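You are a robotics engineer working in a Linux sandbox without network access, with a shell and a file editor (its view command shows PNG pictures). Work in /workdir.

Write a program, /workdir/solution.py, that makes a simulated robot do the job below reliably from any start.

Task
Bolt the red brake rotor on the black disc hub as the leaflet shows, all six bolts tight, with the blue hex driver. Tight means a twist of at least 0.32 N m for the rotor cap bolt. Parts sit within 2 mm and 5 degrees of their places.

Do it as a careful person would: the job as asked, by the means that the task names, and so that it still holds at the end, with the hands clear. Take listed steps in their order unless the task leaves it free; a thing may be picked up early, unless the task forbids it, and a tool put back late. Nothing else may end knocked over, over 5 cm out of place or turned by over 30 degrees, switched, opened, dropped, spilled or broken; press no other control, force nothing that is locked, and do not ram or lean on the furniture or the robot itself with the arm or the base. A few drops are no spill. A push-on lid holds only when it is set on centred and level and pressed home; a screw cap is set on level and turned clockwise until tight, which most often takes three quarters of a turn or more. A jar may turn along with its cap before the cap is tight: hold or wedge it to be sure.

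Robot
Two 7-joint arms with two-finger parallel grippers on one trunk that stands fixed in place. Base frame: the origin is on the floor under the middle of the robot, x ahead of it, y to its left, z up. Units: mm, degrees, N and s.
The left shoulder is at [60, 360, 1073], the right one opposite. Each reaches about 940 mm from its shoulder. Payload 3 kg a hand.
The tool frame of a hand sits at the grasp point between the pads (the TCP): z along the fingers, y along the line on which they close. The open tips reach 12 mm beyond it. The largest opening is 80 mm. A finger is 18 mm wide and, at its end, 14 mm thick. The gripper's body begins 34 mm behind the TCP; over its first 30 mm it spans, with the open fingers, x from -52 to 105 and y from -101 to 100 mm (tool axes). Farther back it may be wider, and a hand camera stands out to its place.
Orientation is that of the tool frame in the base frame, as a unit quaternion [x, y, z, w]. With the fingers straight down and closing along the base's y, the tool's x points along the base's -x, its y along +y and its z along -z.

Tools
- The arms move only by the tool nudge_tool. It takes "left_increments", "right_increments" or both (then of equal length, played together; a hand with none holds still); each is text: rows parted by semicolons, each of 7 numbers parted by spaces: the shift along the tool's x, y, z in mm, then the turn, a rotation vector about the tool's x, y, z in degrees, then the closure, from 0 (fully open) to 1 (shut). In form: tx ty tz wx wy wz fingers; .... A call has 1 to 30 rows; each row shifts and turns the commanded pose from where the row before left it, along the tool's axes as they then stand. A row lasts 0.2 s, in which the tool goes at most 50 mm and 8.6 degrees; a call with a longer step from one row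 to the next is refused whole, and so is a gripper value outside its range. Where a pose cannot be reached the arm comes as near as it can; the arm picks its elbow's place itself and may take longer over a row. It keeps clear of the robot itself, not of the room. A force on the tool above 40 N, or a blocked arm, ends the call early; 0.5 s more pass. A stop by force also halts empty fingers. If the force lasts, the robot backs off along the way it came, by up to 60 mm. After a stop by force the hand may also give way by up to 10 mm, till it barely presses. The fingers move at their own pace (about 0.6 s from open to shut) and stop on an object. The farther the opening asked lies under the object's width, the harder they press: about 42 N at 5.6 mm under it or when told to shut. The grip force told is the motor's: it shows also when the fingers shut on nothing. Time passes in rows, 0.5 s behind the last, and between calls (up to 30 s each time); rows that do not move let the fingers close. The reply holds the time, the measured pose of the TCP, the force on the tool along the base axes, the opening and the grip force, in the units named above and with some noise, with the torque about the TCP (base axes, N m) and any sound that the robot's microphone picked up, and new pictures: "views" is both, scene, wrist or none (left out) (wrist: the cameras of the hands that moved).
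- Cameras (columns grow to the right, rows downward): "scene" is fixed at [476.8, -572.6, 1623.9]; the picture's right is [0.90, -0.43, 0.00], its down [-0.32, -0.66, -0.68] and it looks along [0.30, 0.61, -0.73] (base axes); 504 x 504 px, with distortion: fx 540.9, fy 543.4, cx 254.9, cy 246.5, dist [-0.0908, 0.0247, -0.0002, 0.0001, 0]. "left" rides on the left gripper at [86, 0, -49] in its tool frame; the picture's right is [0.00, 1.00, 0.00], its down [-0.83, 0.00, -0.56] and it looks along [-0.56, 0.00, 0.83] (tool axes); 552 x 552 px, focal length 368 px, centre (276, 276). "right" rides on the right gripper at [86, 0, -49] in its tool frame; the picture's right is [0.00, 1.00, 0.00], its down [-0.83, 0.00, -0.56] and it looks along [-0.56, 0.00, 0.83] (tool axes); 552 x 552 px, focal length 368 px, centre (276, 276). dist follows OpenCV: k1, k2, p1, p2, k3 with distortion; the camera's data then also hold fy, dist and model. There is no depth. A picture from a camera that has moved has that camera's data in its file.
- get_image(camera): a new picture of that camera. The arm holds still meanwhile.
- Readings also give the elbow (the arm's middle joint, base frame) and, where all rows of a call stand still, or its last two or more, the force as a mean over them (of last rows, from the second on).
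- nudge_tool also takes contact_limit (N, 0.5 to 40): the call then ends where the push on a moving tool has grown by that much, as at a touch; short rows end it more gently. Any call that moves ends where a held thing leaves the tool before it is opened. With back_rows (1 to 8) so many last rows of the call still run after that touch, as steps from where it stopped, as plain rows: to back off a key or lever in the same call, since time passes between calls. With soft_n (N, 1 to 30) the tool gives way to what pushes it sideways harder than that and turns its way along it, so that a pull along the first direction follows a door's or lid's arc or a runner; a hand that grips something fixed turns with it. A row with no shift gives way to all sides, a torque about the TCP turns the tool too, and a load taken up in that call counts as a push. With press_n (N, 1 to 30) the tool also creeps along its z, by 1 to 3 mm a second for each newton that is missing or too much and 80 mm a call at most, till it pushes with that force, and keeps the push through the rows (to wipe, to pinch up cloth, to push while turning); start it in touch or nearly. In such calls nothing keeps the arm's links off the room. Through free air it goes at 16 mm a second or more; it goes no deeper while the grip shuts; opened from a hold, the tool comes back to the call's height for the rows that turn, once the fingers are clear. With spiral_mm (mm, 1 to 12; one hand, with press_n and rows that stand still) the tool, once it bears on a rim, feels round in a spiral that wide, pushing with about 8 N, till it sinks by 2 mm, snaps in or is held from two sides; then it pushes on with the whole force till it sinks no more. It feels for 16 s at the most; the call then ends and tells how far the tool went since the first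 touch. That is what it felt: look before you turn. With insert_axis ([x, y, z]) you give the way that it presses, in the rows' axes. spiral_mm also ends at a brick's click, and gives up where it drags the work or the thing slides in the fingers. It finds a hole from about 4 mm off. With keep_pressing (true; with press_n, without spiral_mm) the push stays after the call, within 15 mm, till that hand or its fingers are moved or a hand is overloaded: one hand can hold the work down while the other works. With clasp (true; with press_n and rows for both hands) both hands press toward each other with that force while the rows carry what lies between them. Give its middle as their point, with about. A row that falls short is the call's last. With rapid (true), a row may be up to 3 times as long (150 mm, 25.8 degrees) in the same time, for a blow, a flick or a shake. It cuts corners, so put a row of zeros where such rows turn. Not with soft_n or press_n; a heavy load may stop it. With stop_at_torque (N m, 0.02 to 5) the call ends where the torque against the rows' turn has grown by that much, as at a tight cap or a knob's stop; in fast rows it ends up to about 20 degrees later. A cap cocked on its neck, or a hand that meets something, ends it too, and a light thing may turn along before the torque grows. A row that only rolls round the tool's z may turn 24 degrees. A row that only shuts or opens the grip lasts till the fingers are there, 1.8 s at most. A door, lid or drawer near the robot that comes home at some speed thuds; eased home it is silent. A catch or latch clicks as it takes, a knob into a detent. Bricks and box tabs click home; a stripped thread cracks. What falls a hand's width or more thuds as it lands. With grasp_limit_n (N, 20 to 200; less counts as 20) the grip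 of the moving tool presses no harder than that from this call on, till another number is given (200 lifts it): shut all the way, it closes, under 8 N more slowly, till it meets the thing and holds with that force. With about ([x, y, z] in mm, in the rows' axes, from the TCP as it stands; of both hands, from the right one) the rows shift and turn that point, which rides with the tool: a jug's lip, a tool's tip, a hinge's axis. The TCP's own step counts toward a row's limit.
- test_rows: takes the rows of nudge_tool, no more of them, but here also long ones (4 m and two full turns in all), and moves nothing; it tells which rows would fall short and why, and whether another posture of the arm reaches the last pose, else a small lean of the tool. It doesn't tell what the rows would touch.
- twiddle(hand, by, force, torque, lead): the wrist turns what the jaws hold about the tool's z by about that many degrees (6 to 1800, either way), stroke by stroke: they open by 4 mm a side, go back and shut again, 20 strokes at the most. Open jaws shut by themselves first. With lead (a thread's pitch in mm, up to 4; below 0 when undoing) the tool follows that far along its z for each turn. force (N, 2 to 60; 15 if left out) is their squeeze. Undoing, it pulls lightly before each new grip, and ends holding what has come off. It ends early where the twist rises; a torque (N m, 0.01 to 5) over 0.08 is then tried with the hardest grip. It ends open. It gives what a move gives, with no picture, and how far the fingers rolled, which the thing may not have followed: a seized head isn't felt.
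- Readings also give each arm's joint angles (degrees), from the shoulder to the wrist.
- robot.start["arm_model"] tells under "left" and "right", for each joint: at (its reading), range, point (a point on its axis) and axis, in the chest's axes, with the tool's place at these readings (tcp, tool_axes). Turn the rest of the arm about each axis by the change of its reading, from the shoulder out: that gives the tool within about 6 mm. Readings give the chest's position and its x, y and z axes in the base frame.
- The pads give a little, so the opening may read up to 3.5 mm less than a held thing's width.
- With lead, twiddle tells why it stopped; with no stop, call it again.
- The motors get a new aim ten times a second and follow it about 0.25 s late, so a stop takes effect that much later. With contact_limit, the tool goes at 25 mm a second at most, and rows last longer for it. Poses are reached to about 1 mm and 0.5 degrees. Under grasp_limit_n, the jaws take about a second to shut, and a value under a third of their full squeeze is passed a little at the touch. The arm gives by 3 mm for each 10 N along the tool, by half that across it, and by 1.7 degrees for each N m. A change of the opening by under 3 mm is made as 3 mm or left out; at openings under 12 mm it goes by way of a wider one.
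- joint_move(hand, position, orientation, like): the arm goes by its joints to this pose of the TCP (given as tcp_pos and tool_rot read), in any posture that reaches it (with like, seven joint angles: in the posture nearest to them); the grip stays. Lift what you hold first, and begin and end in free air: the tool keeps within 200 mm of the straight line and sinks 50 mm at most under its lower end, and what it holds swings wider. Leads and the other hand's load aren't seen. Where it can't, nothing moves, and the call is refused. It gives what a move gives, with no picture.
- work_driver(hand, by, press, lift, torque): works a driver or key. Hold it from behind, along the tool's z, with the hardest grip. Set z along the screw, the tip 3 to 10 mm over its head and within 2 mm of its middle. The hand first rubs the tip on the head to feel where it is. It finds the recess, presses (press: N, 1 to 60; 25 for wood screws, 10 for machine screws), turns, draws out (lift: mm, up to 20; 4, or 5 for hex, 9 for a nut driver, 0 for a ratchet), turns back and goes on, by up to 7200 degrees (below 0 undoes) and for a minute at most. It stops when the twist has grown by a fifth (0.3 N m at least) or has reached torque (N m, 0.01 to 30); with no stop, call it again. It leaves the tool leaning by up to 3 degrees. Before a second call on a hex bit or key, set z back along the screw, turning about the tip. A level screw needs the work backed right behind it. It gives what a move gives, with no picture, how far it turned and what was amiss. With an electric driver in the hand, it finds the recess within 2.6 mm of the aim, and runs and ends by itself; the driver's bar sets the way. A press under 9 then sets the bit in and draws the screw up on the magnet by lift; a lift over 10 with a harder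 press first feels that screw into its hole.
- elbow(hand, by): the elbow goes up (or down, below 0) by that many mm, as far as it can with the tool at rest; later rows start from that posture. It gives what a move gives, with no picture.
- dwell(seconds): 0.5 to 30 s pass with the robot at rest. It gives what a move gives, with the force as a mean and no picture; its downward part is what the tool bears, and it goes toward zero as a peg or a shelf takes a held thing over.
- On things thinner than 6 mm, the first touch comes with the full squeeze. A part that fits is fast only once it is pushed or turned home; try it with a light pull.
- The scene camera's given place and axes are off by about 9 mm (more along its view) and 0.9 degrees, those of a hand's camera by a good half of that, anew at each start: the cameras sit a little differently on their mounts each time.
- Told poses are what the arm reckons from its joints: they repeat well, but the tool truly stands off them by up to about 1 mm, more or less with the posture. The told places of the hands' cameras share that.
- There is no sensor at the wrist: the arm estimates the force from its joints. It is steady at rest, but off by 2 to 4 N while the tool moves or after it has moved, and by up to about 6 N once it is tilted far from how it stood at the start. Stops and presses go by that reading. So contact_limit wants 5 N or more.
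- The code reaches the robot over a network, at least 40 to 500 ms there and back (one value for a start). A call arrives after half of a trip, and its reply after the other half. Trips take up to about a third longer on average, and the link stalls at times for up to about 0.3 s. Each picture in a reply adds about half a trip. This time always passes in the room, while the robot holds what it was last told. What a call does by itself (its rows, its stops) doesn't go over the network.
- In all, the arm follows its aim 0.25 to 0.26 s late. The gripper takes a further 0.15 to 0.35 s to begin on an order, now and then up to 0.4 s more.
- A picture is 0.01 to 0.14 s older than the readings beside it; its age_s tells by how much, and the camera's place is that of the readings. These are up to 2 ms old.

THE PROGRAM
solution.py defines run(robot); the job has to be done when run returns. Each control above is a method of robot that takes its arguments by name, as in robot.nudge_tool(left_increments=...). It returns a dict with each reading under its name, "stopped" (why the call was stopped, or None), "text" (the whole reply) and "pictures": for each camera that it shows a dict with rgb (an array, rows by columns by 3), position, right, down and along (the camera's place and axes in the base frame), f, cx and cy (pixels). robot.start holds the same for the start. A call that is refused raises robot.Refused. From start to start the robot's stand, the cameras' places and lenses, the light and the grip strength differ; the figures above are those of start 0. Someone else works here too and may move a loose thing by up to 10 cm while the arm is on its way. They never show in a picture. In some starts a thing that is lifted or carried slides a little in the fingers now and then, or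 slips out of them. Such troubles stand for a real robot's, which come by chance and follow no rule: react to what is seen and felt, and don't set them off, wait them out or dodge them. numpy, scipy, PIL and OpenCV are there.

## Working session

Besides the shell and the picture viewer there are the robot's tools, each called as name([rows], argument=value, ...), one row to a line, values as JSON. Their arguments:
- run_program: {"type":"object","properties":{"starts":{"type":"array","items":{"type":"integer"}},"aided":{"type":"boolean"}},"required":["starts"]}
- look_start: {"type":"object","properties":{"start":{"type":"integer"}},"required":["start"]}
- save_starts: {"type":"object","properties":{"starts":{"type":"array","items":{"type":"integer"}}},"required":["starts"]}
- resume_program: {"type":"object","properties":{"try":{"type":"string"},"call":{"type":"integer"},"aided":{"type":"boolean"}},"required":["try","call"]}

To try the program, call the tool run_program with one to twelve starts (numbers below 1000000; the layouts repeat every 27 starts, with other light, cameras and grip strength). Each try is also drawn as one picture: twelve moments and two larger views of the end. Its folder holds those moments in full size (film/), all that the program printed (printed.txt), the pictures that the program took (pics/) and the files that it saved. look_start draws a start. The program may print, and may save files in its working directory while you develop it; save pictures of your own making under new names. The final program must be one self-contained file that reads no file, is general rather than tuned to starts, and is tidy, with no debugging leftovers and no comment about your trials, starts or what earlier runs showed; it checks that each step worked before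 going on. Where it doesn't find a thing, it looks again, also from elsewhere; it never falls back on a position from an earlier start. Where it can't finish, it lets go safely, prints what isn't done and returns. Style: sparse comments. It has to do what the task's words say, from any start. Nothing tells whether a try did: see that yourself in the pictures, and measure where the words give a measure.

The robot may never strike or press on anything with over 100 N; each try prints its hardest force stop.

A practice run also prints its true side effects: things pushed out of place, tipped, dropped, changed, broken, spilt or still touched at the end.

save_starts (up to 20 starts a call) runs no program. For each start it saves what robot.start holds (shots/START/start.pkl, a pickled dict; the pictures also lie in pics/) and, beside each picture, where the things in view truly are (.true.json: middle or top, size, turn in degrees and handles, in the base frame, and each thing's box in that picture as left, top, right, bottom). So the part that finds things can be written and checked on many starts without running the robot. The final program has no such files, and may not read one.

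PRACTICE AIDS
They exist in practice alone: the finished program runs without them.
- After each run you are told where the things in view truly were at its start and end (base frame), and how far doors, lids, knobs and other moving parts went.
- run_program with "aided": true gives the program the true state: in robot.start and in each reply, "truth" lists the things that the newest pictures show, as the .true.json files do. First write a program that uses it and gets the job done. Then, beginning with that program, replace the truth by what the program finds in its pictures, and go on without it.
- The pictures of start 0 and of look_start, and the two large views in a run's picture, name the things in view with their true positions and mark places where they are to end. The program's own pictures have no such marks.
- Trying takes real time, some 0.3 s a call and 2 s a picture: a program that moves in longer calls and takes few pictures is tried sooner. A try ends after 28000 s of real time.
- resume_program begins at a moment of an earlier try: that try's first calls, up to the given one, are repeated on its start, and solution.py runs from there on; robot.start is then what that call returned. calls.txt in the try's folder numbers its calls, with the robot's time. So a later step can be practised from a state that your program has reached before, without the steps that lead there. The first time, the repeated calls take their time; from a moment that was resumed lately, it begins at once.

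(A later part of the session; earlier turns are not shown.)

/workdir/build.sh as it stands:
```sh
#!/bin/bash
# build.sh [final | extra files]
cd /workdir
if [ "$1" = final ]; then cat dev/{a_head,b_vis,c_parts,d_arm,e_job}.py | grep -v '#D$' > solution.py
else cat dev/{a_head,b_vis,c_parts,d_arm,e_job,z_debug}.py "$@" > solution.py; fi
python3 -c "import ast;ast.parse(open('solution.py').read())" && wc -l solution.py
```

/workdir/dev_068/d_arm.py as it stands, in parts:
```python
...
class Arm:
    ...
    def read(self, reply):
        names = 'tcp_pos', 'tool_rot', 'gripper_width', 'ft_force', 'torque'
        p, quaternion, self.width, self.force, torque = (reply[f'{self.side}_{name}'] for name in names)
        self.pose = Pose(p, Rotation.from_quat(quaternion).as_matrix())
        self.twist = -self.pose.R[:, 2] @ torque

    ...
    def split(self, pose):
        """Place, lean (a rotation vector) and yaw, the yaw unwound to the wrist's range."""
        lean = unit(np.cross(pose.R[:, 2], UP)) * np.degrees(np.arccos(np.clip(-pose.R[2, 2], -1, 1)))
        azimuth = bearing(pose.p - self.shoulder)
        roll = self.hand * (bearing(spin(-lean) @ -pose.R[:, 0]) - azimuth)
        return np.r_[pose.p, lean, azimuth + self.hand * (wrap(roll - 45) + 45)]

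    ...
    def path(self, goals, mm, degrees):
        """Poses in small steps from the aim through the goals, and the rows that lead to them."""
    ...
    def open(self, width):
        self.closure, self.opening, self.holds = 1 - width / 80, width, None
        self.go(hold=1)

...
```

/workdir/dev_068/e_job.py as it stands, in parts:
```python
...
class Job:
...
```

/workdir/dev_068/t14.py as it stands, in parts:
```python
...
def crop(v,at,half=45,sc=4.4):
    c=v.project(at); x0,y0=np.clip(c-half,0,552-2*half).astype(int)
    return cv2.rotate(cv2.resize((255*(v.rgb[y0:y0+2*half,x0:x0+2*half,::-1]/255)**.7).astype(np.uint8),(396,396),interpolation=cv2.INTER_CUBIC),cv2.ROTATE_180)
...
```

View /workdir/runs/068_start241/film.png

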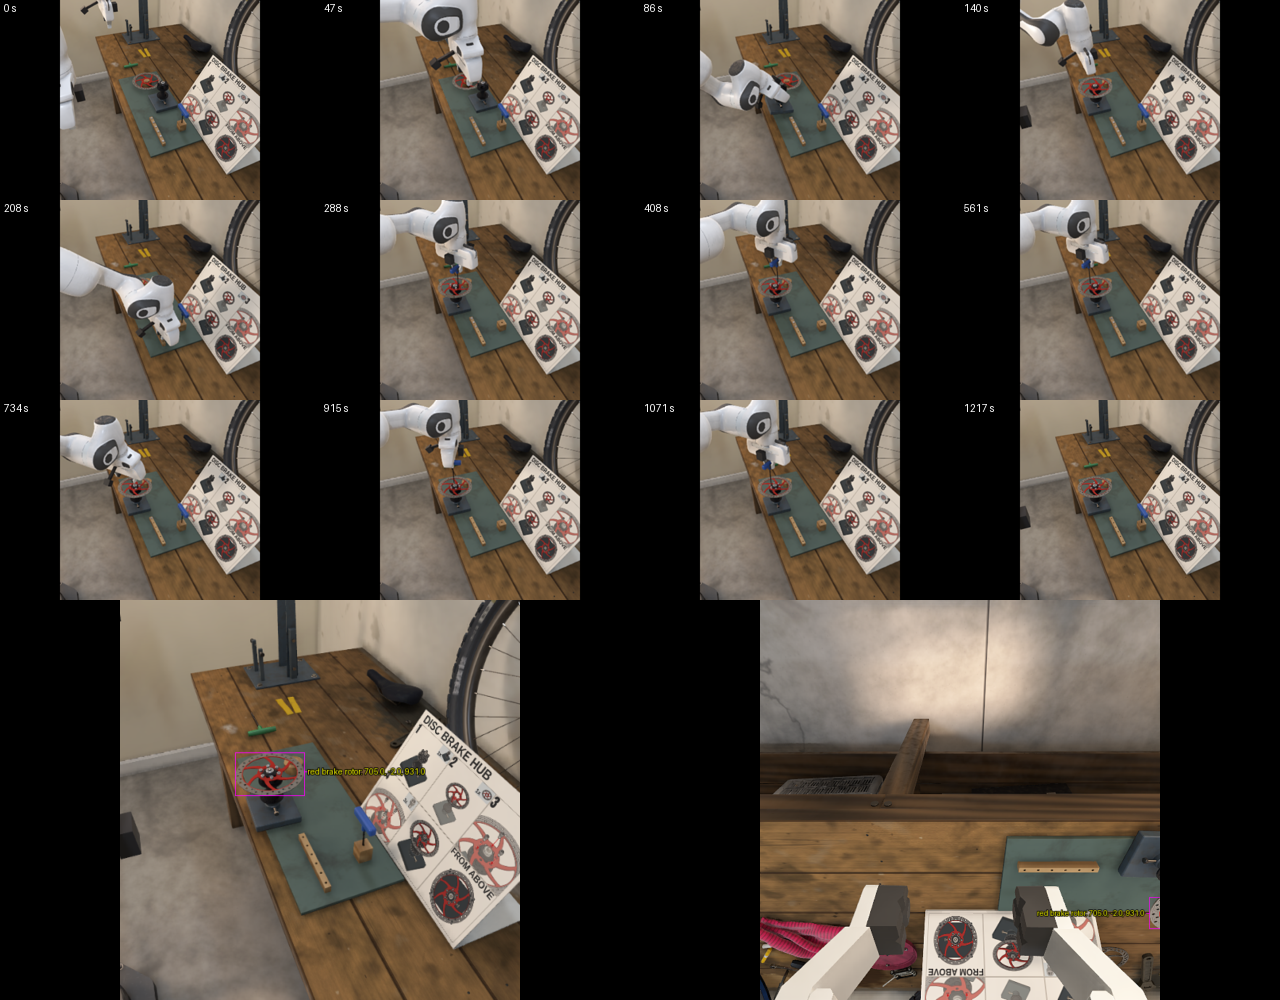

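```bash
cd /workdir; grep -v "nudge_tool$\|get_image$" runs/068_start241/calls.txt | head -20; echo; grep -n "passed its limit" runs/066_start225/trace.txt | cut -c1-300; n=$(grep -n "passed its limit" runs/066_start225/trace.txt | head -1 | cut -d: -f1); sed -n "$((n-14)),$((n+8))p" runs/066_start225/trace.txt | cut -c1-330; cat dev/z_debug.py
```

```text
63 112.2 s test_rows

171: 126  213.9     r go 11 <638.60 -213.00 839.90 y139.76 t0.11> e [0. 0. 0.] f [0.00 -0.10 -2.10] tw 0.03 w 13.10 g 0.10 stopped in row 8 (right hand): the force on the tool passed its limit at 40 N (the readings are from 
 118  202.1     r go 1 <755.40 -19.90 951.40 y-152.71 t0.26> e [0.1 0.  0. ] f [-1.70 1.10 -0.10] tw 0.02 w 13.10 g 0.10  
 119  203.9     r go 6 <755.50 -19.40 973.40 y-153.06 t0.73> e [0.1 0.5 0. ] f [-0.60 1.70 0.10] tw 0.11 w 13.10 g 0.00  
 120  205.2     r go 3 <755.60 -19.50 972.90 y-152.59 t0.23> e [0.15 0.17 0.13] f [-0.30 -1.10 -2.30] tw 0.16 w 13.10 g 0.20  
 121  205.2     look 34 e [0.15 0.17 0.13] [ 0.31  0.18 -0.26]
 121  205.2 seen rotor <735.77 -29.85 932.05 y-29.29 t0.00> 0.63 moved [0.21 0.14 0.08] tried 0
 121  205.2 seen bolt <754.34 -20.35 942.05 y0.00 t0.00> 1.00 moved [-0.9  -0.72  0.  ] tried 0
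 121  205.2 ===== start_bolt
 121  205.2 plan 0 0 29.28 <639.63 -214.33 840.20 y139.84 t0.00> <717.17 -18.10 949.85 y147.71 t0.00>
 122  206.4     r go 1 <755.60 -19.40 972.90 y-152.59 t0.23> e [0.08 0.19 0.07] f [-0.20 -1.10 -2.30] tw 0.17 w 13.10 g 0.00  
 123  210.0     r go 15 <638.60 -214.70 856.40 y139.76 t0.11> e [-1.03 -0.37  0.2 ] f [-1.10 -0.20 -0.20] tw -0.07 w 13.10 g 0.00  
 124  210.0     look 35 e [-1.03 -0.37  0.2 ] [ 0.09  0.16 -0.16]
 124  210.0 seen rack <639.76 -199.84 827.40 y-0.03 t0.00> 0.80 moved [0.1  0.49 0.  ] tried 0
 124  210.0 seen bolt <639.60 -213.56 832.40 y0.00 t0.00> 0.95 moved [-0.16  0.28  0.  ] tried 0
 125  211.7     r go 4 <638.70 -213.20 843.00 y139.76 t0.11> e [-0.9   0.36 -0.2 ] f [-1.00 -1.50 -0.90] tw 0.15 w 13.10 g 0.10  
 126  213.9     r go 11 <638.60 -213.00 839.90 y139.76 t0.11> e [0. 0. 0.] f [0.00 -0.10 -2.10] tw 0.03 w 13.10 g 0.10 stopped in row 8 (right hand): the force on the tool passed its limit at 40 N (the readings are from 
 127  215.6     r go 7 <639.70 -213.10 839.80 y139.76 t0.11> e [0. 0. 0.] f [-1.10 -0.60 -0.60] tw -0.01 w 13.10 g 0.00 stopped in row 5 (right hand): the force on the tool changed by as much as was asked; the commanded  
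 127  215.6 felt [ 0.1   0.46 -0.4 ]
 128  216.4     r go 1 <639.70 -212.90 839.80 y139.76 t0.11> e [ 0.   0.2 -0.8] f [-1.30 -0.10 -1.50] tw -0.01 w 13.10 g 0.00  
 129  217.5     r go 1 <638.70 -212.70 839.70 y139.76 t0.11> e [-1.   0.4 -0.9] f [0.00 -0.10 -0.60] tw -0.04 w 7.40 g 25.90  
 130  218.3     r go 1 <638.70 -212.70 839.70 y139.76 t0.11> e [-1.   0.4 -0.9] f [0.00 -0.10 -0.50] tw -0.04 w 7.40 g 25.90  
 131  220.0     r go 5 <638.90 -212.80 852.90 y139.76 t0.11> e [-0.8  0.3 -0.7] f [-0.10 0.50 -2.10] tw -0.00 w 7.40 g 25.80  
 131  220.0 ===== take_bolt
 132  223.8     r go 16 <714.60 -16.40 957.70 y147.48 t0.26> e [-0.66  0.49  0.06] f [-0.90 -0.60 -0.80] tw -0.07 w 7.40 g 26.60  


# ---------------------------------------------------------------- development only
import pickle, sys, time, traceback
np.set_printoptions(suppress=True, precision=2, linewidth=220)
LOG, STATE = [], {'calls': 0, 'time': 0.0, 'seen': set(), 'out': open('trace.txt', 'w')}
Pose.__repr__ = lambda s: '<%.2f %.2f %.2f y%.2f t%.2f>' % (*s.p, s.yaw, s.tilt)


def dbg(*items):
    def show(v):
        return '%.2f' % v if isinstance(v, float) else '[%s]' % ' '.join(map(show, v)) if isinstance(v, (list, tuple)) else str(v)
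    print('%4d %6.1f' % (STATE['calls'], STATE['time']), *map(show, items), file=STATE['out'], flush=True)


class Spy:
    def __init__(self, robot):
        self.robot, self.start, self.Refused = robot, robot.start, robot.Refused

    def __getattr__(self, name):
        def call(**kw):
            reply = getattr(self.robot, name)(**kw)
            STATE['calls'] += 1
            STATE['time'] = reply.get('time', STATE['time'])
            STATE['reply'] = reply
            if name == 'get_image':
                STATE['picture'] = reply['pictures'][kw['camera']]
                STATE['truth'] = reply.get('truth', [])
            return reply
        return call


_send, _look = Arm.send, Arm.look


def send(self, rows, **options):
    try:
        return _send(self, rows, **options)
    finally:
        r, s = STATE['reply'], self.side
        dbg('   ', s[0], sys._getframe(1).f_code.co_name, len(rows), self.pose, 'e', self.pose.p - self.aim.p, 'f', r[s + '_ft_force'], 'tw', float(self.twist), 'w', self.width, 'g', r[s + '_grasp_force'],
            (r['stopped'] or '')[:100], 'OUT OF REACH' * ('out of reach' in r['text']), *[l for l in r['text'].split('\n') if 'sound' in l or 'first touch' in l])


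def look(self):
    aim = self.aim
    view = _look(self)
    dbg('    look', len(LOG), 'e', view.tool.p - aim.p, Rotation.from_matrix(view.tool.R @ aim.R.T).as_rotvec(degrees=True))
    LOG.append(dict(side=self.side, tcp=view.tool.p, mount=self.mount.copy(), width=self.width, truth=STATE['truth'], where=sys._getframe(1).f_code.co_name))
    pickle.dump(dict(LOG[-1], picture=STATE['picture']), open('v%03d.pkl' % (len(LOG) - 1), 'wb'))
    for t in STATE['truth']:
        key = str((t['name'], t['centre'], t.get('yaw'), t.get('tilt')))
        if key not in STATE['seen'] and any(w in t['name'] for w in ('brake rotor', 'hub', 'hex', 'bolt')) and t['centre'][2] != 825:
            STATE['seen'].add(key)
            dbg('        TRUE', t['name'], t['centre'], t.get('yaw'), t.get('tilt'), t.get('foot_top_z'))
    return view


Arm.send, Arm.look = send, look


def failed(job, trouble):
    dbg('##### TROUBLE', trouble)
    print('at call', STATE['calls'], STATE['time'])
    mark(job, 'trouble')
    for camera in ('scene', 'right'):
        for t in job.right.robot.get_image(camera=camera).get('truth', []):
            dbg('        NOW', t['name'], t['centre'], t.get('yaw'), t.get('tilt'), t.get('foot_top_z')) if any(w in t['name'] for w in ('red brake', 'hub', 'hex', 'bolt')) and t['centre'][2] != 825 else 0


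def mark(job, name):
    dbg('=====', name)
    def plain(v):
        return ('Pose', v.p, v.R) if isinstance(v, Pose) else {k: plain(x) for k, x in v.items()} if isinstance(v, dict) else v
    state = {k: plain(v) for k, v in vars(job).items() if not isinstance(v, Arm)}
    for arm in (job.left, job.right):
        state[arm.side] = {k: plain(v) for k, v in vars(arm).items() if k != 'robot'}
    pickle.dump((STATE['calls'], state), open('state_%04d_%s.pkl' % (STATE['calls'], name), 'wb'))


def restored(robot, state):
    def rich(v):
        return Pose(*v[1:]) if isinstance(v, tuple) and v and isinstance(v[0], str) and v[0] == 'Pose' else {k: rich(x) for k, x in v.items()} if isinstance(v, dict) else v
    STATE['calls'], state = state
    job = _Job.__new__(_Job)
    for side in ('left', 'right'):
        arm = Arm.__new__(Arm)
        vars(arm).update(rich(state.pop(side)), robot=robot)
        setattr(job, side, arm)
    vars(job).update(rich(state))
    return job


_run, _Job = run, Job


def run(robot):
    _run(Spy(robot))
```

```bash
cd /workdir; cat > dev/endsheet.py <<'E'
import sys,glob,os
from PIL import Image, ImageDraw
run=sys.argv[1]
ds=sorted(glob.glob(f'/workdir/runs/{run}_start*'))
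W=300
sheet=Image.new('RGB',(W*6,W*4))
for i,d in enumerate(ds):
    p=sorted(glob.glob(d+'/pics/*right*.png'))
    p=p[-1]
    im=Image.open(p).convert('RGB').crop((176,176,376,376)).resize((W,W),Image.LANCZOS)
    ImageDraw.Draw(im).text((4,4),d[-3:]+' '+os.path.basename(p),fill='yellow')
    sheet.paste(im,((i%3)*2*W,(i//3)*W))
    f=sorted(glob.glob(d+'/film/*.png'))[-1]
    im=Image.open(f).convert('RGB')
    w=im.size[0]
    im=im.crop((int(w*.15),int(w*.25),int(w*.85),int(w*.95))).resize((W,W),Image.LANCZOS)
    sheet.paste(im,((i%3)*2*W+W,(i//3)*W))
sheet.save('/workdir/v/end_%s.png'%run)
E
python3 dev/endsheet.py 068; ls runs/068_start241/pics | tail -4; ls runs/068_start241/pics | wc -l
```

```text
656_right.json
656_right.png
658_right.json
658_right.png
174
```

View /workdir/v/end_068.png

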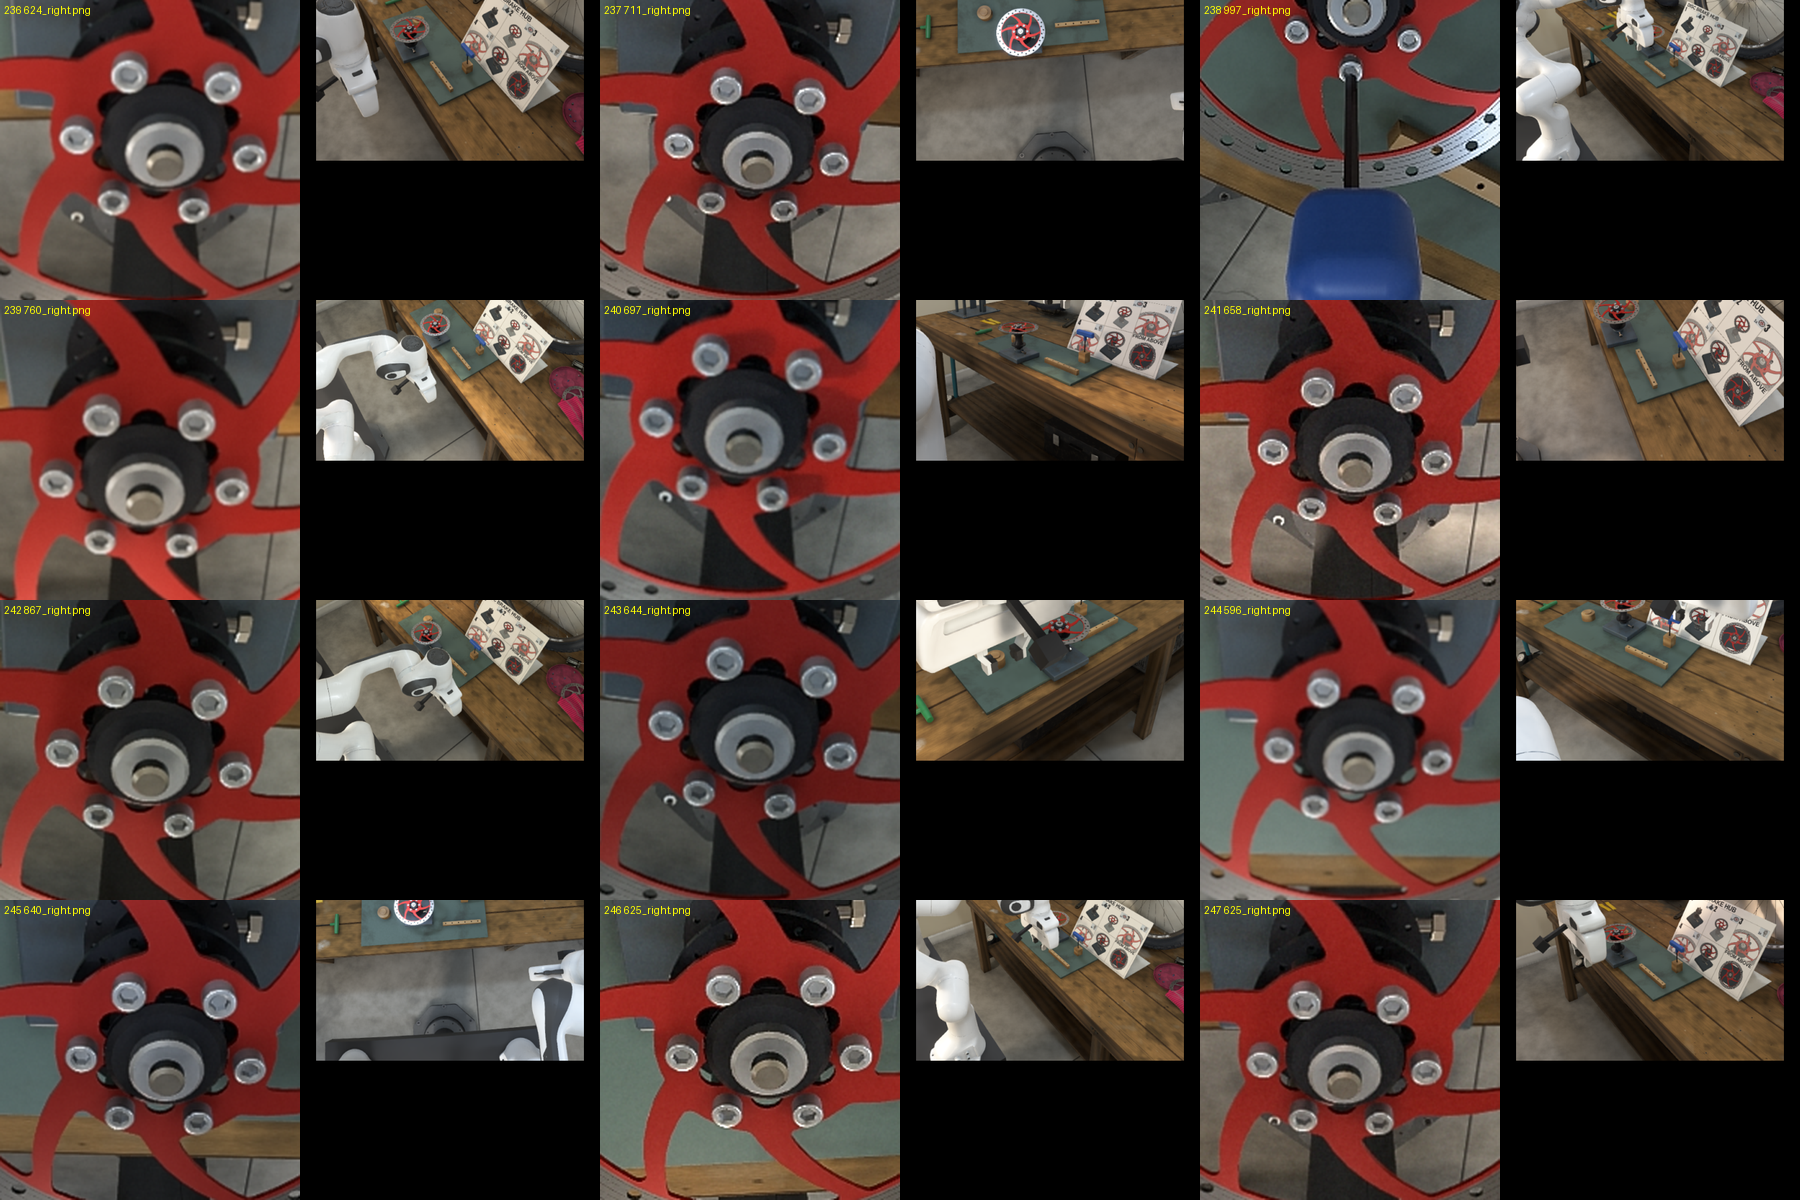

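```bash
cd /workdir; sed -i "s/p=sorted(glob.glob(d+'\/pics\/\*right\*.png'))/p=sorted(glob.glob(d+'\/pics\/*right*.png'),key=lambda s:int(os.path.basename(s).split('_')[0]))/" dev/endsheet.py; cat > dev/h_stop3.py <<'E'


_next = Job.next_step
def next_step(self):
    if len(self.heights) >= 3:
        return None
    return _next(self)
Job.next_step = next_step
E
./build.sh; grep -l "passed its limit" runs/0[56]*/trace.txt | head -40; grep -h "passed its limit" runs/05[6-9]*/trace.txt runs/06*/trace.txt | cut -c1-170 | head -60
```

```text
1831 solution.py
runs/051_start177/trace.txt
runs/052_start192/trace.txt
runs/052_start196/trace.txt
runs/053_start187/trace.txt
runs/054_start168/trace.txt
runs/055_start174/trace.txt
runs/055_start178/trace.txt
runs/055_start183/trace.txt
runs/056_start209/trace.txt
runs/056_start211/trace.txt
runs/059_start215/trace.txt
runs/062_start163/trace.txt
runs/066_start225/trace.txt
runs/067_start184/trace.txt
runs/067_start195/trace.txt
 388  749.7     r go 1 <739.80 -129.70 842.20 y-69.90 t8.09> e [0. 0. 0.] f [0.30 0.70 0.50] tw 0.18 w 6.10 g 32.90 stopped in row 1 (right hand): the force on the tool p
 388  749.7 ##### TROUBLE the right hand was stopped in row 1 (right hand): the force on the tool passed its limit at 40 N (the readings are from after the stop); the com
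 341  705.2     r go 15 <737.30 -6.90 951.10 y-92.76 t0.26> e [0. 0. 0.] f [0.20 -0.70 0.50] tw 0.10 w 6.90 g 29.70 stopped in row 8 (right hand): the force on the tool p
1391 2751.2     r go 1 <666.50 -247.50 822.50 y-90.00 t9.41> e [0. 0. 0.] f [-4.20 -1.40 6.30] tw 0.10 w 14.50 g 0.00 stopped in row 1 (right hand): the force on the tool
1391 2751.2 ##### TROUBLE the right hand was stopped in row 1 (right hand): the force on the tool passed its limit at 40 N (the readings are from after the stop); the com
1439 2834.2     r go 1 <667.30 -247.40 822.60 y-90.08 t10.06> e [0. 0. 0.] f [-1.00 0.50 4.60] tw 0.14 w 9.80 g 0.00 stopped in row 1 (right hand): the force on the tool 
1439 2834.2 ##### TROUBLE the right hand was stopped in row 1 (right hand): the force on the tool passed its limit at 40 N (the readings are from after the stop); the com
1487 2916.2     r go 1 <668.60 -247.30 822.70 y-90.32 t9.49> e [0. 0. 0.] f [0.60 -0.30 4.10] tw -0.05 w 10.00 g 1.90 stopped in row 1 (right hand): the force on the tool
1487 2916.2 ##### TROUBLE the right hand was stopped in row 1 (right hand): the force on the tool passed its limit at 40 N (the readings are from after the stop); the com
1535 2998.5     r go 1 <669.30 -246.90 822.80 y-90.40 t9.82> e [0. 0. 0.] f [-0.80 1.10 1.60] tw 0.02 w 8.80 g 3.80 stopped in row 1 (right hand): the force on the tool p
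1535 2998.5 ##### TROUBLE the right hand was stopped in row 1 (right hand): the force on the tool passed its limit at 40 N (the readings are from after the stop); the com
 243  455.8     r go 1 <610.40 -244.90 821.70 y-86.92 t0.11> e [0. 0. 0.] f [1.70 -0.60 1.40] tw 0.04 w 3.10 g 38.60 stopped in row 1 (right hand): the force on the tool 
 243  455.8 ##### TROUBLE the right hand was stopped in row 1 (right hand): the force on the tool passed its limit at 40 N (the readings are from after the stop); the com
 291  541.9     r go 1 <611.20 -245.10 823.60 y-87.24 t9.91> e [0. 0. 0.] f [1.60 -0.70 1.10] tw -0.00 w 27.50 g 0.00 stopped in row 1 (right hand): the force on the tool
 291  541.9 ##### TROUBLE the right hand was stopped in row 1 (right hand): the force on the tool passed its limit at 40 N (the readings are from after the stop); the com
 126  213.9     r go 11 <638.60 -213.00 839.90 y139.76 t0.11> e [0. 0. 0.] f [0.00 -0.10 -2.10] tw 0.03 w 13.10 g 0.10 stopped in row 8 (right hand): the force on the too
 218  583.0     r go 9 <683.10 -128.50 824.50 y-153.00 t21.96> e [0. 0. 0.] f [-2.10 1.00 -0.40] tw -0.04 w 44.50 g 0.00 stopped in row 3 (right hand): the force on the t
 101  223.2     r go 7 <689.90 -170.40 839.70 y-170.13 t0.16> e [0. 0. 0.] f [-0.70 -0.40 -1.50] tw 0.12 w 13.50 g 0.00 stopped in row 2 (right hand): the force on the to
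```

run_program(starts=[241,247,239,238], aided=true)

```text
start 241: the program ran to its end; ended at 1187 s after 590 calls; force stops 0; side effects: none; picture: runs/069_start241/film.png
truly, at the start (base frame, mm): red brake rotor middle [810.0, 140.0, 838.0], turned -70.0 degrees; rotor cap bolt middle [740.0, -130.0, 825.0], turned -90.0 degrees; rotor cap bolt middle [740.0, -158.0, 825.0], turned -90.0 degrees; rotor cap bolt middle [740.0, -186.0, 825.0], turned -90.0 degrees; rotor cap bolt middle [740.0, -214.0, 825.0], turned -90.0 degrees; rotor cap bolt middle [740.0, -242.0, 825.0], turned -90.0 degrees; rotor cap bolt middle [740.0, -270.0, 825.0], turned -90.0 degrees; green star driver middle [780.0, 429.0, 806.0], turned -90.0 degrees
truly, at the end (base frame, mm): red brake rotor middle [706.0, -1.0, 931.0], turned -95.0 degrees; rotor cap bolt middle [685.0, -10.0, 931.0], turned -1.0 degrees; rotor cap bolt middle [723.0, -14.0, 931.0], turned -86.0 degrees; rotor cap bolt middle [688.0, 12.0, 931.0], turned -77.0 degrees; rotor cap bolt middle [726.0, 7.0, 931.0], turned -73.0 degrees; rotor cap bolt middle [703.0, -23.0, 931.0], turned 65.0 degrees
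Done: the rotor is on the hub and its six bolts are tight.

start 247: the program ran to its end; ended at 1368 s after 684 calls; force stops 0; side effects: none; picture: runs/069_start247/film.png
truly, at the start (base frame, mm): red brake rotor middle [810.0, 140.0, 838.0], turned -70.0 degrees; rotor cap bolt middle [740.0, -130.0, 825.0], turned -90.0 degrees; rotor cap bolt middle [740.0, -158.0, 825.0], turned -90.0 degrees; rotor cap bolt middle [740.0, -186.0, 825.0], turned -90.0 degrees; rotor cap bolt middle [740.0, -214.0, 825.0], turned -90.0 degrees; rotor cap bolt middle [740.0, -242.0, 825.0], turned -90.0 degrees; rotor cap bolt middle [740.0, -270.0, 825.0], turned -90.0 degrees; black disc hub middle [835.0, -30.0, 877.0], turned -90.0 degrees; rotor job board middle [790.0, -30.0, 824.0], turned -90.0 degrees; green star driver middle [780.0, 429.0, 806.0], turned -90.0 degrees; blue hex driver middle [850.0, -220.0, 871.0], turned -90.0 degrees
truly, at the end (base frame, mm): red brake rotor middle [701.0, -1.0, 931.0], turned -94.0 degrees; rotor cap bolt middle [681.0, -10.0, 931.0], turned 16.0 degrees; rotor cap bolt middle [719.0, -14.0, 931.0], turned -57.0 degrees; rotor cap bolt middle [721.0, 8.0, 931.0], turned -70.0 degrees; rotor cap bolt middle [699.0, -23.0, 931.0], turned -6.0 degrees
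truly, parts that move: mountain bike axle turns from 0 (shut) to 360 (open) degrees: -0 at the start, -0 to -0 on the way, -0 at the end
return_driver: the driver is not in the fingers
at call 322 641.3
Done: the rotor is on the hub and its six bolts are tight.

start 239: the program ran to its end; ended at 1450 s after 601 calls; force stops 0; side effects: none; picture: runs/069_start239/film.png
truly, at the start (base frame, mm): red brake rotor middle [810.0, 140.0, 838.0], turned -70.0 degrees; rotor cap bolt middle [740.0, -130.0, 825.0], turned -90.0 degrees; rotor cap bolt middle [740.0, -158.0, 825.0], turned -90.0 degrees; rotor cap bolt middle [740.0, -186.0, 825.0], turned -90.0 degrees; rotor cap bolt middle [740.0, -214.0, 825.0], turned -90.0 degrees; rotor cap bolt middle [740.0, -242.0, 825.0], turned -90.0 degrees; rotor cap bolt middle [740.0, -270.0, 825.0], turned -90.0 degrees; black disc hub middle [835.0, -30.0, 877.0], turned -90.0 degrees; rotor job board middle [790.0, -30.0, 824.0], turned -90.0 degrees; green star driver middle [780.0, 429.0, 806.0], turned -90.0 degrees; blue hex driver middle [850.0, -220.0, 871.0], turned -90.0 degrees
truly, at the end (base frame, mm): red brake rotor middle [706.0, 1.0, 931.0], turned -94.0 degrees; rotor cap bolt middle [686.0, -8.0, 931.0], turned -8.0 degrees; rotor cap bolt middle [724.0, -12.0, 931.0], turned -52.0 degrees; rotor cap bolt middle [689.0, 14.0, 931.0], turned -66.0 degrees; rotor cap bolt middle [727.0, 9.0, 931.0], turned -79.0 degrees; rotor cap bolt middle [704.0, -21.0, 931.0], turned -14.0 degrees
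return_driver: the driver is not in the fingers
at call 556 1356.7
Done: the rotor is on the hub and its six bolts are tight.

start 238: the program ran to its end; ended at 1172 s after 547 calls; force stops 0; side effects: none; picture: runs/069_start238/film.png
truly, at the start (base frame, mm): red brake rotor middle [710.0, 140.0, 838.0], turned -70.0 degrees; rotor cap bolt middle [640.0, -130.0, 825.0], turned -90.0 degrees; rotor cap bolt middle [640.0, -158.0, 825.0], turned -90.0 degrees; rotor cap bolt middle [640.0, -186.0, 825.0], turned -90.0 degrees; rotor cap bolt middle [640.0, -214.0, 825.0], turned -90.0 degrees; rotor cap bolt middle [640.0, -242.0, 825.0], turned -90.0 degrees; rotor cap bolt middle [640.0, -270.0, 825.0], turned -90.0 degrees; black disc hub middle [735.0, -30.0, 877.0], turned -90.0 degrees; rotor job board middle [690.0, -30.0, 824.0], turned -90.0 degrees; blue hex driver middle [750.0, -220.0, 871.0], turned -90.0 degrees; green star driver middle [680.0, 429.0, 806.0], turned -90.0 degrees
truly, at the end (base frame, mm): red brake rotor middle [737.0, -30.0, 931.0], turned -91.0 degrees; rotor cap bolt middle [717.0, -39.0, 931.0], turned 74.0 degrees; rotor cap bolt middle [755.0, -42.0, 931.0], turned -135.0 degrees; rotor cap bolt middle [739.0, -8.0, 931.0], turned -11.0 degrees; rotor cap bolt middle [719.0, -17.0, 931.0], turned -119.0 degrees; rotor cap bolt middle [757.0, -20.0, 931.0], turned -82.0 degrees; rotor cap bolt middle [735.0, -52.0, 931.0], turned -8.0 degrees; green star driver middle [680.0, 429.0, 806.0], turned -90.0 degrees
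truly, parts that move: mountain bike axle turns from 0 (shut) to 360 (open) degrees: -0 at the start, -0 to -0 on the way, -0 at the end
Done: the rotor is on the hub and its six bolts are tight.
```

```bash
cd /workdir; for s in 241 247; do grep -A4 -B2 " felt \[" runs/069_start$s/trace.txt | cut -c1-150 | head -50; echo; done
```

```text
  99  177.6     r go 13 <739.40 -270.40 839.40 y-169.79 t0.11> e [0. 0. 0.] f [-0.10 2.30 2.70] tw -0.04 w 13.50 g 0.00 stopped in row 9 (right hand):
 100  179.3     r go 9 <739.40 -270.40 839.40 y-169.79 t0.11> e [0. 0. 0.] f [0.40 1.70 2.50] tw -0.05 w 13.50 g 0.00 stopped in row 6 (right hand): t
 100  179.3 felt [-0.24 -0.25 -0.18]
 101  180.1     r go 1 <739.70 -270.50 840.20 y-169.79 t0.11> e [ 0.3 -0.1  0. ] f [0.50 1.80 1.30] tw -0.05 w 13.50 g 0.00  
 102  181.3     r go 1 <739.70 -270.50 840.10 y-170.24 t0.11> e [ 0.3 -0.1 -0.1] f [0.10 1.10 1.60] tw -0.07 w 6.90 g 26.30  
 103  182.0     r go 1 <739.70 -270.50 840.10 y-170.24 t0.11> e [ 0.3 -0.1 -0.1] f [0.10 1.00 1.50] tw -0.06 w 6.90 g 27.10  
 104  183.6     r go 5 <739.20 -270.10 853.60 y-170.24 t0.11> e [-0.2  0.3  0.4] f [-0.10 0.90 -0.30] tw -0.12 w 6.90 g 26.90  
--
 118  206.0     r go 13 <739.60 -242.10 839.30 y-170.36 t0.16> e [0. 0. 0.] f [2.10 1.00 2.10] tw 0.05 w 13.50 g 0.00 stopped in row 10 (right hand): 
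 119  207.7     r go 9 <739.40 -242.10 839.30 y-170.13 t0.11> e [0. 0. 0.] f [1.90 0.60 2.30] tw 0.03 w 13.20 g 0.00 stopped in row 6 (right hand): th
 119  207.7 felt [-0.03  0.01 -0.28]
 120  208.5     r go 1 <739.40 -242.00 840.50 y-170.13 t0.11> e [0.  0.1 0.4] f [1.20 0.90 1.20] tw 0.02 w 13.50 g 0.10  
 121  209.7     r go 1 <739.40 -242.00 840.50 y-170.13 t0.11> e [0.  0.1 0.4] f [1.20 0.90 1.20] tw 0.01 w 6.90 g 27.10  
 122  210.4     r go 1 <739.40 -242.00 840.50 y-170.13 t0.11> e [0.  0.1 0.4] f [1.20 0.90 1.10] tw 0.01 w 6.90 g 27.30  
 123  212.0     r go 5 <739.00 -242.00 852.80 y-170.13 t0.11> e [-0.4  0.1 -0.3] f [0.40 1.60 -0.70] tw -0.08 w 6.90 g 27.30  
--
 145  249.5     r go 13 <740.00 -214.10 839.30 y139.87 t0.16> e [0. 0. 0.] f [1.10 1.40 2.30] tw 0.04 w 13.80 g 0.00 stopped in row 9 (right hand): th
 146  250.9     r go 9 <738.90 -213.60 839.60 y139.87 t0.16> e [0. 0. 0.] f [0.90 1.50 1.50] tw -0.02 w 13.80 g 0.10 stopped in row 4 (right hand): th
 146  250.9 felt [-0.69  0.01  0.02]
 147  251.7     r go 1 <739.70 -214.10 840.30 y139.87 t0.16> e [ 0.8 -0.5 -0.1] f [1.30 0.90 -0.40] tw -0.09 w 13.80 g 0.10  
 148  252.8     r go 1 <739.50 -214.00 839.70 y139.87 t0.11> e [ 0.6 -0.4 -0.7] f [1.50 0.80 -0.40] tw -0.09 w 7.20 g 26.50  
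 149  253.6     r go 1 <739.50 -214.00 839.80 y139.87 t0.11> e [ 0.6 -0.4 -0.6] f [1.40 0.80 -0.40] tw -0.09 w 7.20 g 27.10  
 150  255.1     r go 5 <738.90 -213.70 852.70 y139.87 t0.11> e [ 0.  -0.1 -0.7] f [0.40 0.80 -1.80] tw -0.12 w 7.20 g 27.00  
--
 348  685.8     r go 13 <740.20 -186.50 839.70 y-59.75 t0.41> e [0. 0. 0.] f [0.20 -0.60 1.90] tw 0.11 w 14.10 g 0.10 stopped in row 9 (right hand): t
 349  687.2     r go 9 <740.10 -186.50 839.70 y-59.75 t0.34> e [0. 0. 0.] f [1.10 1.40 1.90] tw 0.10 w 14.10 g 0.50 stopped in row 4 (right hand): the
 349  687.2 felt [-0.03 -0.21  0.12]
 350  688.0     r go 1 <740.30 -186.60 840.40 y-59.75 t0.26> e [ 0.2 -0.1 -0.1] f [0.90 1.00 1.30] tw 0.01 w 14.10 g 0.10  
 351  689.2     r go 1 <740.20 -186.60 840.50 y-59.75 t0.32> e [ 0.1 -0.1  0. ] f [0.70 -0.40 -0.70] tw -0.00 w 6.90 g 27.20  
 352  689.9     r go 1 <740.20 -186.60 840.40 y-59.75 t0.32> e [ 0.1 -0.1 -0.1] f [0.70 -0.40 -0.70] tw -0.00 w 6.90 g 27.10  
 353  691.5     r go 5 <740.10 -186.60 852.60 y-59.75 t0.26> e [ 0.  -0.1 -0.9] f [1.30 0.30 -0.90] tw -0.06 w 6.90 g 27.20  
--
 377  730.0     r go 13 <740.60 -157.90 839.20 y-49.90 t0.11> e [0. 0. 0.] f [0.80 0.10 1.90] tw 0.02 w 13.80 g 0.00 stopped in row 8 (right hand): th
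 378  731.8     r go 9 <740.80 -157.80 839.30 y-49.90 t0.11> e [0. 0. 0.] f [1.20 0.10 2.00] tw 0.06 w 13.80 g 0.00 stopped in row 6 (right hand): the
 378  731.8 felt [ 0.52  0.34 -0.28]
 379  732.5     r go 1 <740.50 -158.10 840.40 y-49.90 t0.11> e [-0.3 -0.3  0.3] f [1.00 0.50 0.70] tw 0.04 w 13.80 g 0.00  
 380  733.5     r go 1 <740.60 -158.10 840.30 y-49.90 t0.11> e [-0.2 -0.3  0.2] f [1.20 0.50 0.60] tw 0.04 w 7.20 g 27.00  
 381  734.2     r go 1 <740.50 -158.10 840.30 y-49.90 t0.11> e [-0.3 -0.3  0.2] f [1.00 0.50 0.70] tw 0.04 w 7.20 g 27.10  
 382  735.8     r go 5 <740.40 -157.90 852.90 y-49.90 t0.11> e [-0.4 -0.1 -0.2] f [-0.20 -0.40 0.30] tw -0.03 w 7.20 g 26.70  
--
 397  758.8     r go 13 <739.80 -128.90 840.60 y-70.08 t7.89> e [0. 0. 0.] f [1.80 0.70 1.50] tw -0.06 w 13.20 g 0.10 stopped in row 10 (right hand): 
 398  760.5     r go 9 <739.80 -128.70 840.60 y-70.08 t7.89> e [0. 0. 0.] f [1.40 0.60 1.80] tw -0.05 w 13.20 g 0.10 stopped in row 6 (right hand): th
 398  760.5 felt [ 0.27  0.21 -0.12]
 399  761.3     r go 1 <739.60 -128.50 841.60 y-70.08 t7.89> e [-0.2  0.2  0.2] f [1.60 0.50 0.20] tw -0.05 w 13.20 g 0.10  
 400  762.3     r go 1 <739.60 -128.50 841.60 y-70.08 t7.89> e [-0.2  0.2  0.2] f [1.50 0.50 0.20] tw -0.05 w 7.20 g 26.70  
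 401  763.0     r go 1 <739.60 -128.50 841.60 y-70.08 t7.89> e [-0.2  0.2  0.2] f [1.60 0.50 0.20] tw -0.05 w 7.20 g 27.60  
 402  764.6     r go 5 <739.40 -128.90 854.80 y-70.08 t7.89> e [-0.4 -0.2  0.4] f [0.70 -0.60 -1.00] tw -0.14 w 7.20 g 26.80  

 101  182.3     r go 13 <739.40 -269.70 839.30 y-169.90 t0.00> e [0. 0. 0.] f [0.00 -0.90 1.10] tw 0.06 w 13.90 g 0.00 stopped in row 11 (right hand):
 102  183.8     r go 9 <739.40 -269.90 839.30 y-169.90 t0.00> e [0. 0. 0.] f [-0.10 -0.80 1.20] tw 0.03 w 13.90 g 0.10 stopped in row 4 (right hand): 
 102  183.8 felt [ 0.19  0.49 -0.14]
 103  184.6     r go 1 <739.60 -270.00 840.40 y-169.90 t0.00> e [ 0.2 -0.1  0.3] f [-0.30 -0.80 0.60] tw 0.01 w 13.90 g 0.10  
 104  185.8     r go 1 <739.70 -270.10 840.30 y-170.24 t0.00> e [ 0.3 -0.2  0.2] f [-0.60 -1.10 0.80] tw 0.01 w 6.70 g 37.40  
 105  186.5     r go 1 <739.70 -270.10 840.40 y-170.24 t0.00> e [ 0.3 -0.2  0.3] f [-0.50 -1.10 0.70] tw 0.02 w 6.70 g 38.40  
 106  188.1     r go 5 <739.60 -270.00 853.00 y-170.24 t0.00> e [ 0.2 -0.1 -0.1] f [-0.60 -0.60 -0.10] tw -0.05 w 6.70 g 37.60  
--
 122  213.9     r go 13 <739.50 -242.10 839.10 y-170.02 t0.46> e [0. 0. 0.] f [-0.20 -1.00 2.20] tw -0.01 w 13.60 g 0.00 stopped in row 8 (right hand)
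 123  215.6     r go 9 <739.50 -242.20 839.10 y-170.02 t0.26> e [0. 0. 0.] f [0.00 0.10 0.90] tw -0.05 w 13.60 g 0.10 stopped in row 5 (right hand): t
 123  215.6 felt [-0.23 -0.02 -0.34]
 124  216.4     r go 1 <739.60 -242.10 839.10 y-170.02 t0.16> e [ 0.1  0.1 -0.8] f [-0.80 0.00 1.10] tw -0.06 w 13.60 g 0.00  
 125  217.6     r go 1 <739.50 -242.20 840.10 y-170.02 t0.16> e [0.  0.  0.2] f [-1.30 0.10 0.20] tw -0.06 w 6.70 g 37.80  
 126  218.3     r go 1 <739.50 -242.20 840.10 y-170.02 t0.16> e [0.  0.  0.2] f [-1.20 0.20 0.10] tw -0.08 w 6.70 g 37.80  
 127  219.9     r go 5 <740.10 -242.40 852.50 y-170.02 t0.16> e [ 0.6 -0.2 -0.4] f [-0.50 -0.30 1.30] tw -0.00 w 6.70 g 37.40  
--
 141  242.6     r go 13 <739.10 -214.10 839.30 y139.76 t0.23> e [0. 0. 0.] f [-0.30 -0.60 0.00] tw 0.11 w 13.60 g 0.00 stopped in row 9 (right hand): 
 142  243.9     r go 9 <738.90 -214.00 839.60 y139.76 t0.23> e [0. 0. 0.] f [-0.80 -0.80 0.40] tw 0.02 w 13.60 g 0.00 stopped in row 4 (right hand): t
 142  243.9 felt [-0.39 -0.13  0.16]
 143  244.7     r go 1 <738.90 -213.80 839.40 y139.65 t0.26> e [ 0.   0.2 -1. ] f [-0.90 -0.40 -0.40] tw 0.01 w 13.60 g 0.10  
 144  245.8     r go 1 <738.90 -214.10 840.20 y139.65 t0.26> e [ 0.  -0.1 -0.2] f [-1.20 -1.00 0.70] tw 0.06 w 7.00 g 38.20  
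 145  246.6     r go 1 <738.90 -214.10 840.20 y139.65 t0.26> e [ 0.  -0.1 -0.2] f [-1.00 -1.10 1.10] tw 0.06 w 7.00 g 37.90  
 146  248.2     r go 5 <738.80 -214.30 852.90 y139.65 t0.32> e [-0.1 -0.3 -0.5] f [0.00 -0.60 0.30] tw -0.10 w 7.00 g 38.00  
--
 393  776.8     r go 6 <708.60 -400.70 817.70 y150.57 t3.67> e [-0.69  0.21  0.55] f [-0.60 -1.70 2.10] tw 0.08 w 30.20 g 0.00  
 394  779.4     r go 10 <708.90 -400.90 814.00 y150.57 t3.42> e [-0.39  0.01  3.35] f [-0.50 -0.70 5.30] tw 0.09 w 30.20 g 0.00  
 394  779.4 felt [-0.39  0.01 -0.15]
 395  780.1     r go 1 <708.70 -401.00 814.80 y150.56 t3.56> e [-0.59 -0.09  0.4 ] f [0.60 -1.10 0.80] tw 0.05 w 30.20 g 0.10  
 396  781.3     r go 1 <709.00 -400.80 815.90 y150.57 t3.64> e [-0.29  0.11  1.5 ] f [0.00 -1.30 1.80] tw 0.10 w 19.40 g 37.40  
 397  782.1     r go 1 <708.90 -400.70 815.90 y150.57 t3.64> e [-0.39  0.21  1.5 ] f [-1.40 -0.80 3.30] tw 0.10 w 19.40 g 37.70  
 398  784.5     r go 9 <708.60 -401.20 860.50 y150.56 t3.56> e [-0.69 -0.29  1.35] f [-0.10 -0.90 0.50] tw 0.03 w 19.40 g 37.90  
--
 456  897.3     r go 13 <739.90 -186.60 839.20 y-60.00 t0.23> e [0. 0. 0.] f [-0.30 0.00 1.50] tw 0.05 w 13.90 g 0.00 stopped in row 10 (right hand): 
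 457  899.0     r go 9 <739.90 -186.50 839.20 y-60.00 t0.23> e [0. 0. 0.] f [-0.40 0.20 1.40] tw 0.02 w 13.90 g 0.20 stopped in row 5 (right hand): th
 457  899.0 felt [0.   0.03 0.22]
 458  899.7     r go 1 <740.00 -186.50 840.20 y-60.00 t0.23> e [0.1 0.  0.2] f [-0.70 0.00 0.90] tw -0.00 w 13.90 g 0.00  
 459  900.9     r go 1 <739.90 -186.50 840.20 y-60.00 t0.23> e [0.  0.  0.2] f [-0.70 -0.10 0.90] tw 0.04 w 6.70 g 37.60  
 460  901.7     r go 1 <739.90 -186.50 840.20 y-60.00 t0.23> e [0.  0.  0.2] f [-0.70 -0.10 1.00] tw 0.01 w 6.70 g 38.10  
 461  903.3     r go 5 <740.10 -186.80 852.60 y-60.00 t0.23> e [ 0.2 -0.3 -0.4] f [-0.20 -1.00 -0.20] tw -0.01 w 6.70 g 38.20  
--
 478  929.4     r go 13 <740.00 -158.20 839.00 y-70.05 t0.16> e [0. 0. 0.] f [-0.10 -0.50 2.00] tw 0.09 w 13.60 g 0.50 stopped in row 8 (right hand): 
 479  931.1     r go 9 <740.00 -158.20 839.00 y-70.05 t0.16> e [0. 0. 0.] f [-0.30 -0.50 1.50] tw 0.06 w 13.60 g 0.30 stopped in row 5 (right hand): t
 479  931.1 felt [0.14 0.25 0.02]
 480  931.8     r go 1 <740.10 -158.30 840.20 y-70.05 t0.11> e [ 0.1 -0.1  0.4] f [-0.10 -0.40 1.40] tw 0.04 w 13.60 g 0.00  
 481  933.0     r go 1 <740.00 -158.40 840.20 y-70.05 t0.11> e [ 0.  -0.2  0.4] f [-0.10 -0.30 1.30] tw 0.04 w 6.70 g 38.40  
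 482  933.8     r go 1 <740.00 -158.40 840.20 y-70.05 t0.11> e [ 0.  -0.2  0.4] f [-0.20 -0.40 1.50] tw 0.01 w 6.70 g 37.40  
 483  935.4     r go 5 <740.10 -157.90 852.60 y-70.05 t0.11> e [ 0.1  0.3 -0.2] f [0.00 -0.80 0.40] tw 0.03 w 6.70 g 37.60  
--
 499  959.1     r go 13 <739.20 -128.10 840.40 y-69.99 t7.99> e [0. 0. 0.] f [0.50 0.00 1.70] tw -0.05 w 13.60 g 0.10 stopped in row 11 (right hand): 
 500  960.9     r go 10 <739.20 -128.10 840.30 y-69.99 t7.99> e [0. 0. 0.] f [0.40 -0.10 2.10] tw -0.07 w 13.60 g 0.00 stopped in row 6 (right hand): 
```

```bash
cd /workdir; python3 - <<'E'
import re
for s in (241,247):
    L=open(f'runs/068_start{s}/calls.txt').read().split('\n')
    import os,glob
    pics=sorted(int(os.path.basename(p).split('_')[0]) for p in glob.glob(f'runs/068_start{s}/pics/*.png'))
    print(s,len(L),pics)
E
grep -B8 -A3 "passed its limit" runs/056_start209/trace.txt | cut -c1-200 | head -30
```

```text
241 604 [0, 0, 0, 10, 12, 14, 17, 19, 23, 25, 28, 30, 33, 35, 38, 40, 43, 45, 47, 51, 74, 77, 81, 89, 91, 100, 102, 106, 108, 110, 112, 115, 117, 121, 131, 140, 143, 154, 164, 167, 177, 186, 189, 195, 199, 205, 253, 259, 312, 318, 359, 371, 381, 389, 392, 402, 409, 412, 425, 427, 430, 432, 434, 436, 438, 440, 442, 444, 446, 448, 450, 453, 456, 465, 472, 475, 481, 485, 490, 539, 544, 597, 602, 644, 654, 656, 658]
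247 571 [0, 0, 0, 10, 12, 14, 17, 19, 23, 25, 28, 30, 33, 35, 38, 40, 43, 45, 47, 51, 74, 77, 81, 89, 91, 101, 103, 107, 109, 112, 114, 116, 119, 123, 133, 142, 145, 156, 166, 169, 179, 190, 193, 199, 203, 209, 253, 258, 304, 310, 357, 370, 379, 388, 392, 401, 408, 411, 421, 428, 431, 436, 441, 446, 470, 475, 506, 511, 561, 566, 609, 620, 623, 625]
 383  742.2     look 56 e [ 0.24 -0.22  0.55] [-0.18  0.06  0.12]
 383  742.2 seen rack <740.08 -200.79 826.01 y0.14 t0.00> 0.71 moved [ 0.53 -0.22  0.  ] tried 0
 383  742.2 seen bolt <739.82 -130.77 831.01 y0.00 t0.00> 0.75 moved [-0.09  0.02  0.  ] tried 0
 384  743.6     r go 4 <739.80 -129.60 843.00 y-70.00 t7.76> e [ 0.59 -0.51  0.05] f [1.90 0.40 0.50] tw 0.24 w 13.80 g 0.10  
 385  746.0     r go 11 <739.30 -129.20 840.30 y-70.00 t7.76> e [0. 0. 0.] f [1.40 -0.40 1.20] tw 0.12 w 13.80 g 0.10 stopped in row 9 (right hand): the force on the tool changed by as much as was ask
 386  747.8     r go 7 <739.60 -129.40 840.30 y-69.90 t8.09> e [0. 0. 0.] f [1.50 0.70 1.80] tw 0.16 w 13.80 g 0.10 stopped in row 6 (right hand): the force on the tool changed by as much as was asked
 386  747.8 felt [ 0.39 -0.31  0.35]
 387  748.6     r go 1 <739.60 -129.30 841.10 y-69.90 t8.09> e [0.  0.1 0. ] f [1.70 0.20 0.20] tw 0.15 w 13.80 g 0.00  
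 388  749.7     r go 1 <739.80 -129.70 842.20 y-69.90 t8.09> e [0. 0. 0.] f [0.30 0.70 0.50] tw 0.18 w 6.10 g 32.90 stopped in row 1 (right hand): the force on the tool passed its limit at 40 N (the r
 388  749.7 ##### TROUBLE the right hand was stopped in row 1 (right hand): the force on the tool passed its limit at 40 N (the readings are from after the stop); the commanded pose is now the measure
 388  749.7 ===== trouble
 391  750.7     l go 1 <401.30 400.70 1151.30 y180.00 t0.00> e [-0.3 -0.1  0.6] f [1.90 2.40 -0.70] tw -0.04 w 26.90 g 0.10  
 392  751.4     l go 1 <399.90 399.80 1150.40 y180.00 t0.00> e [-0.1 -0.2  0.4] f [0.90 1.20 -0.40] tw 0.02 w 26.90 g 0.10  
```

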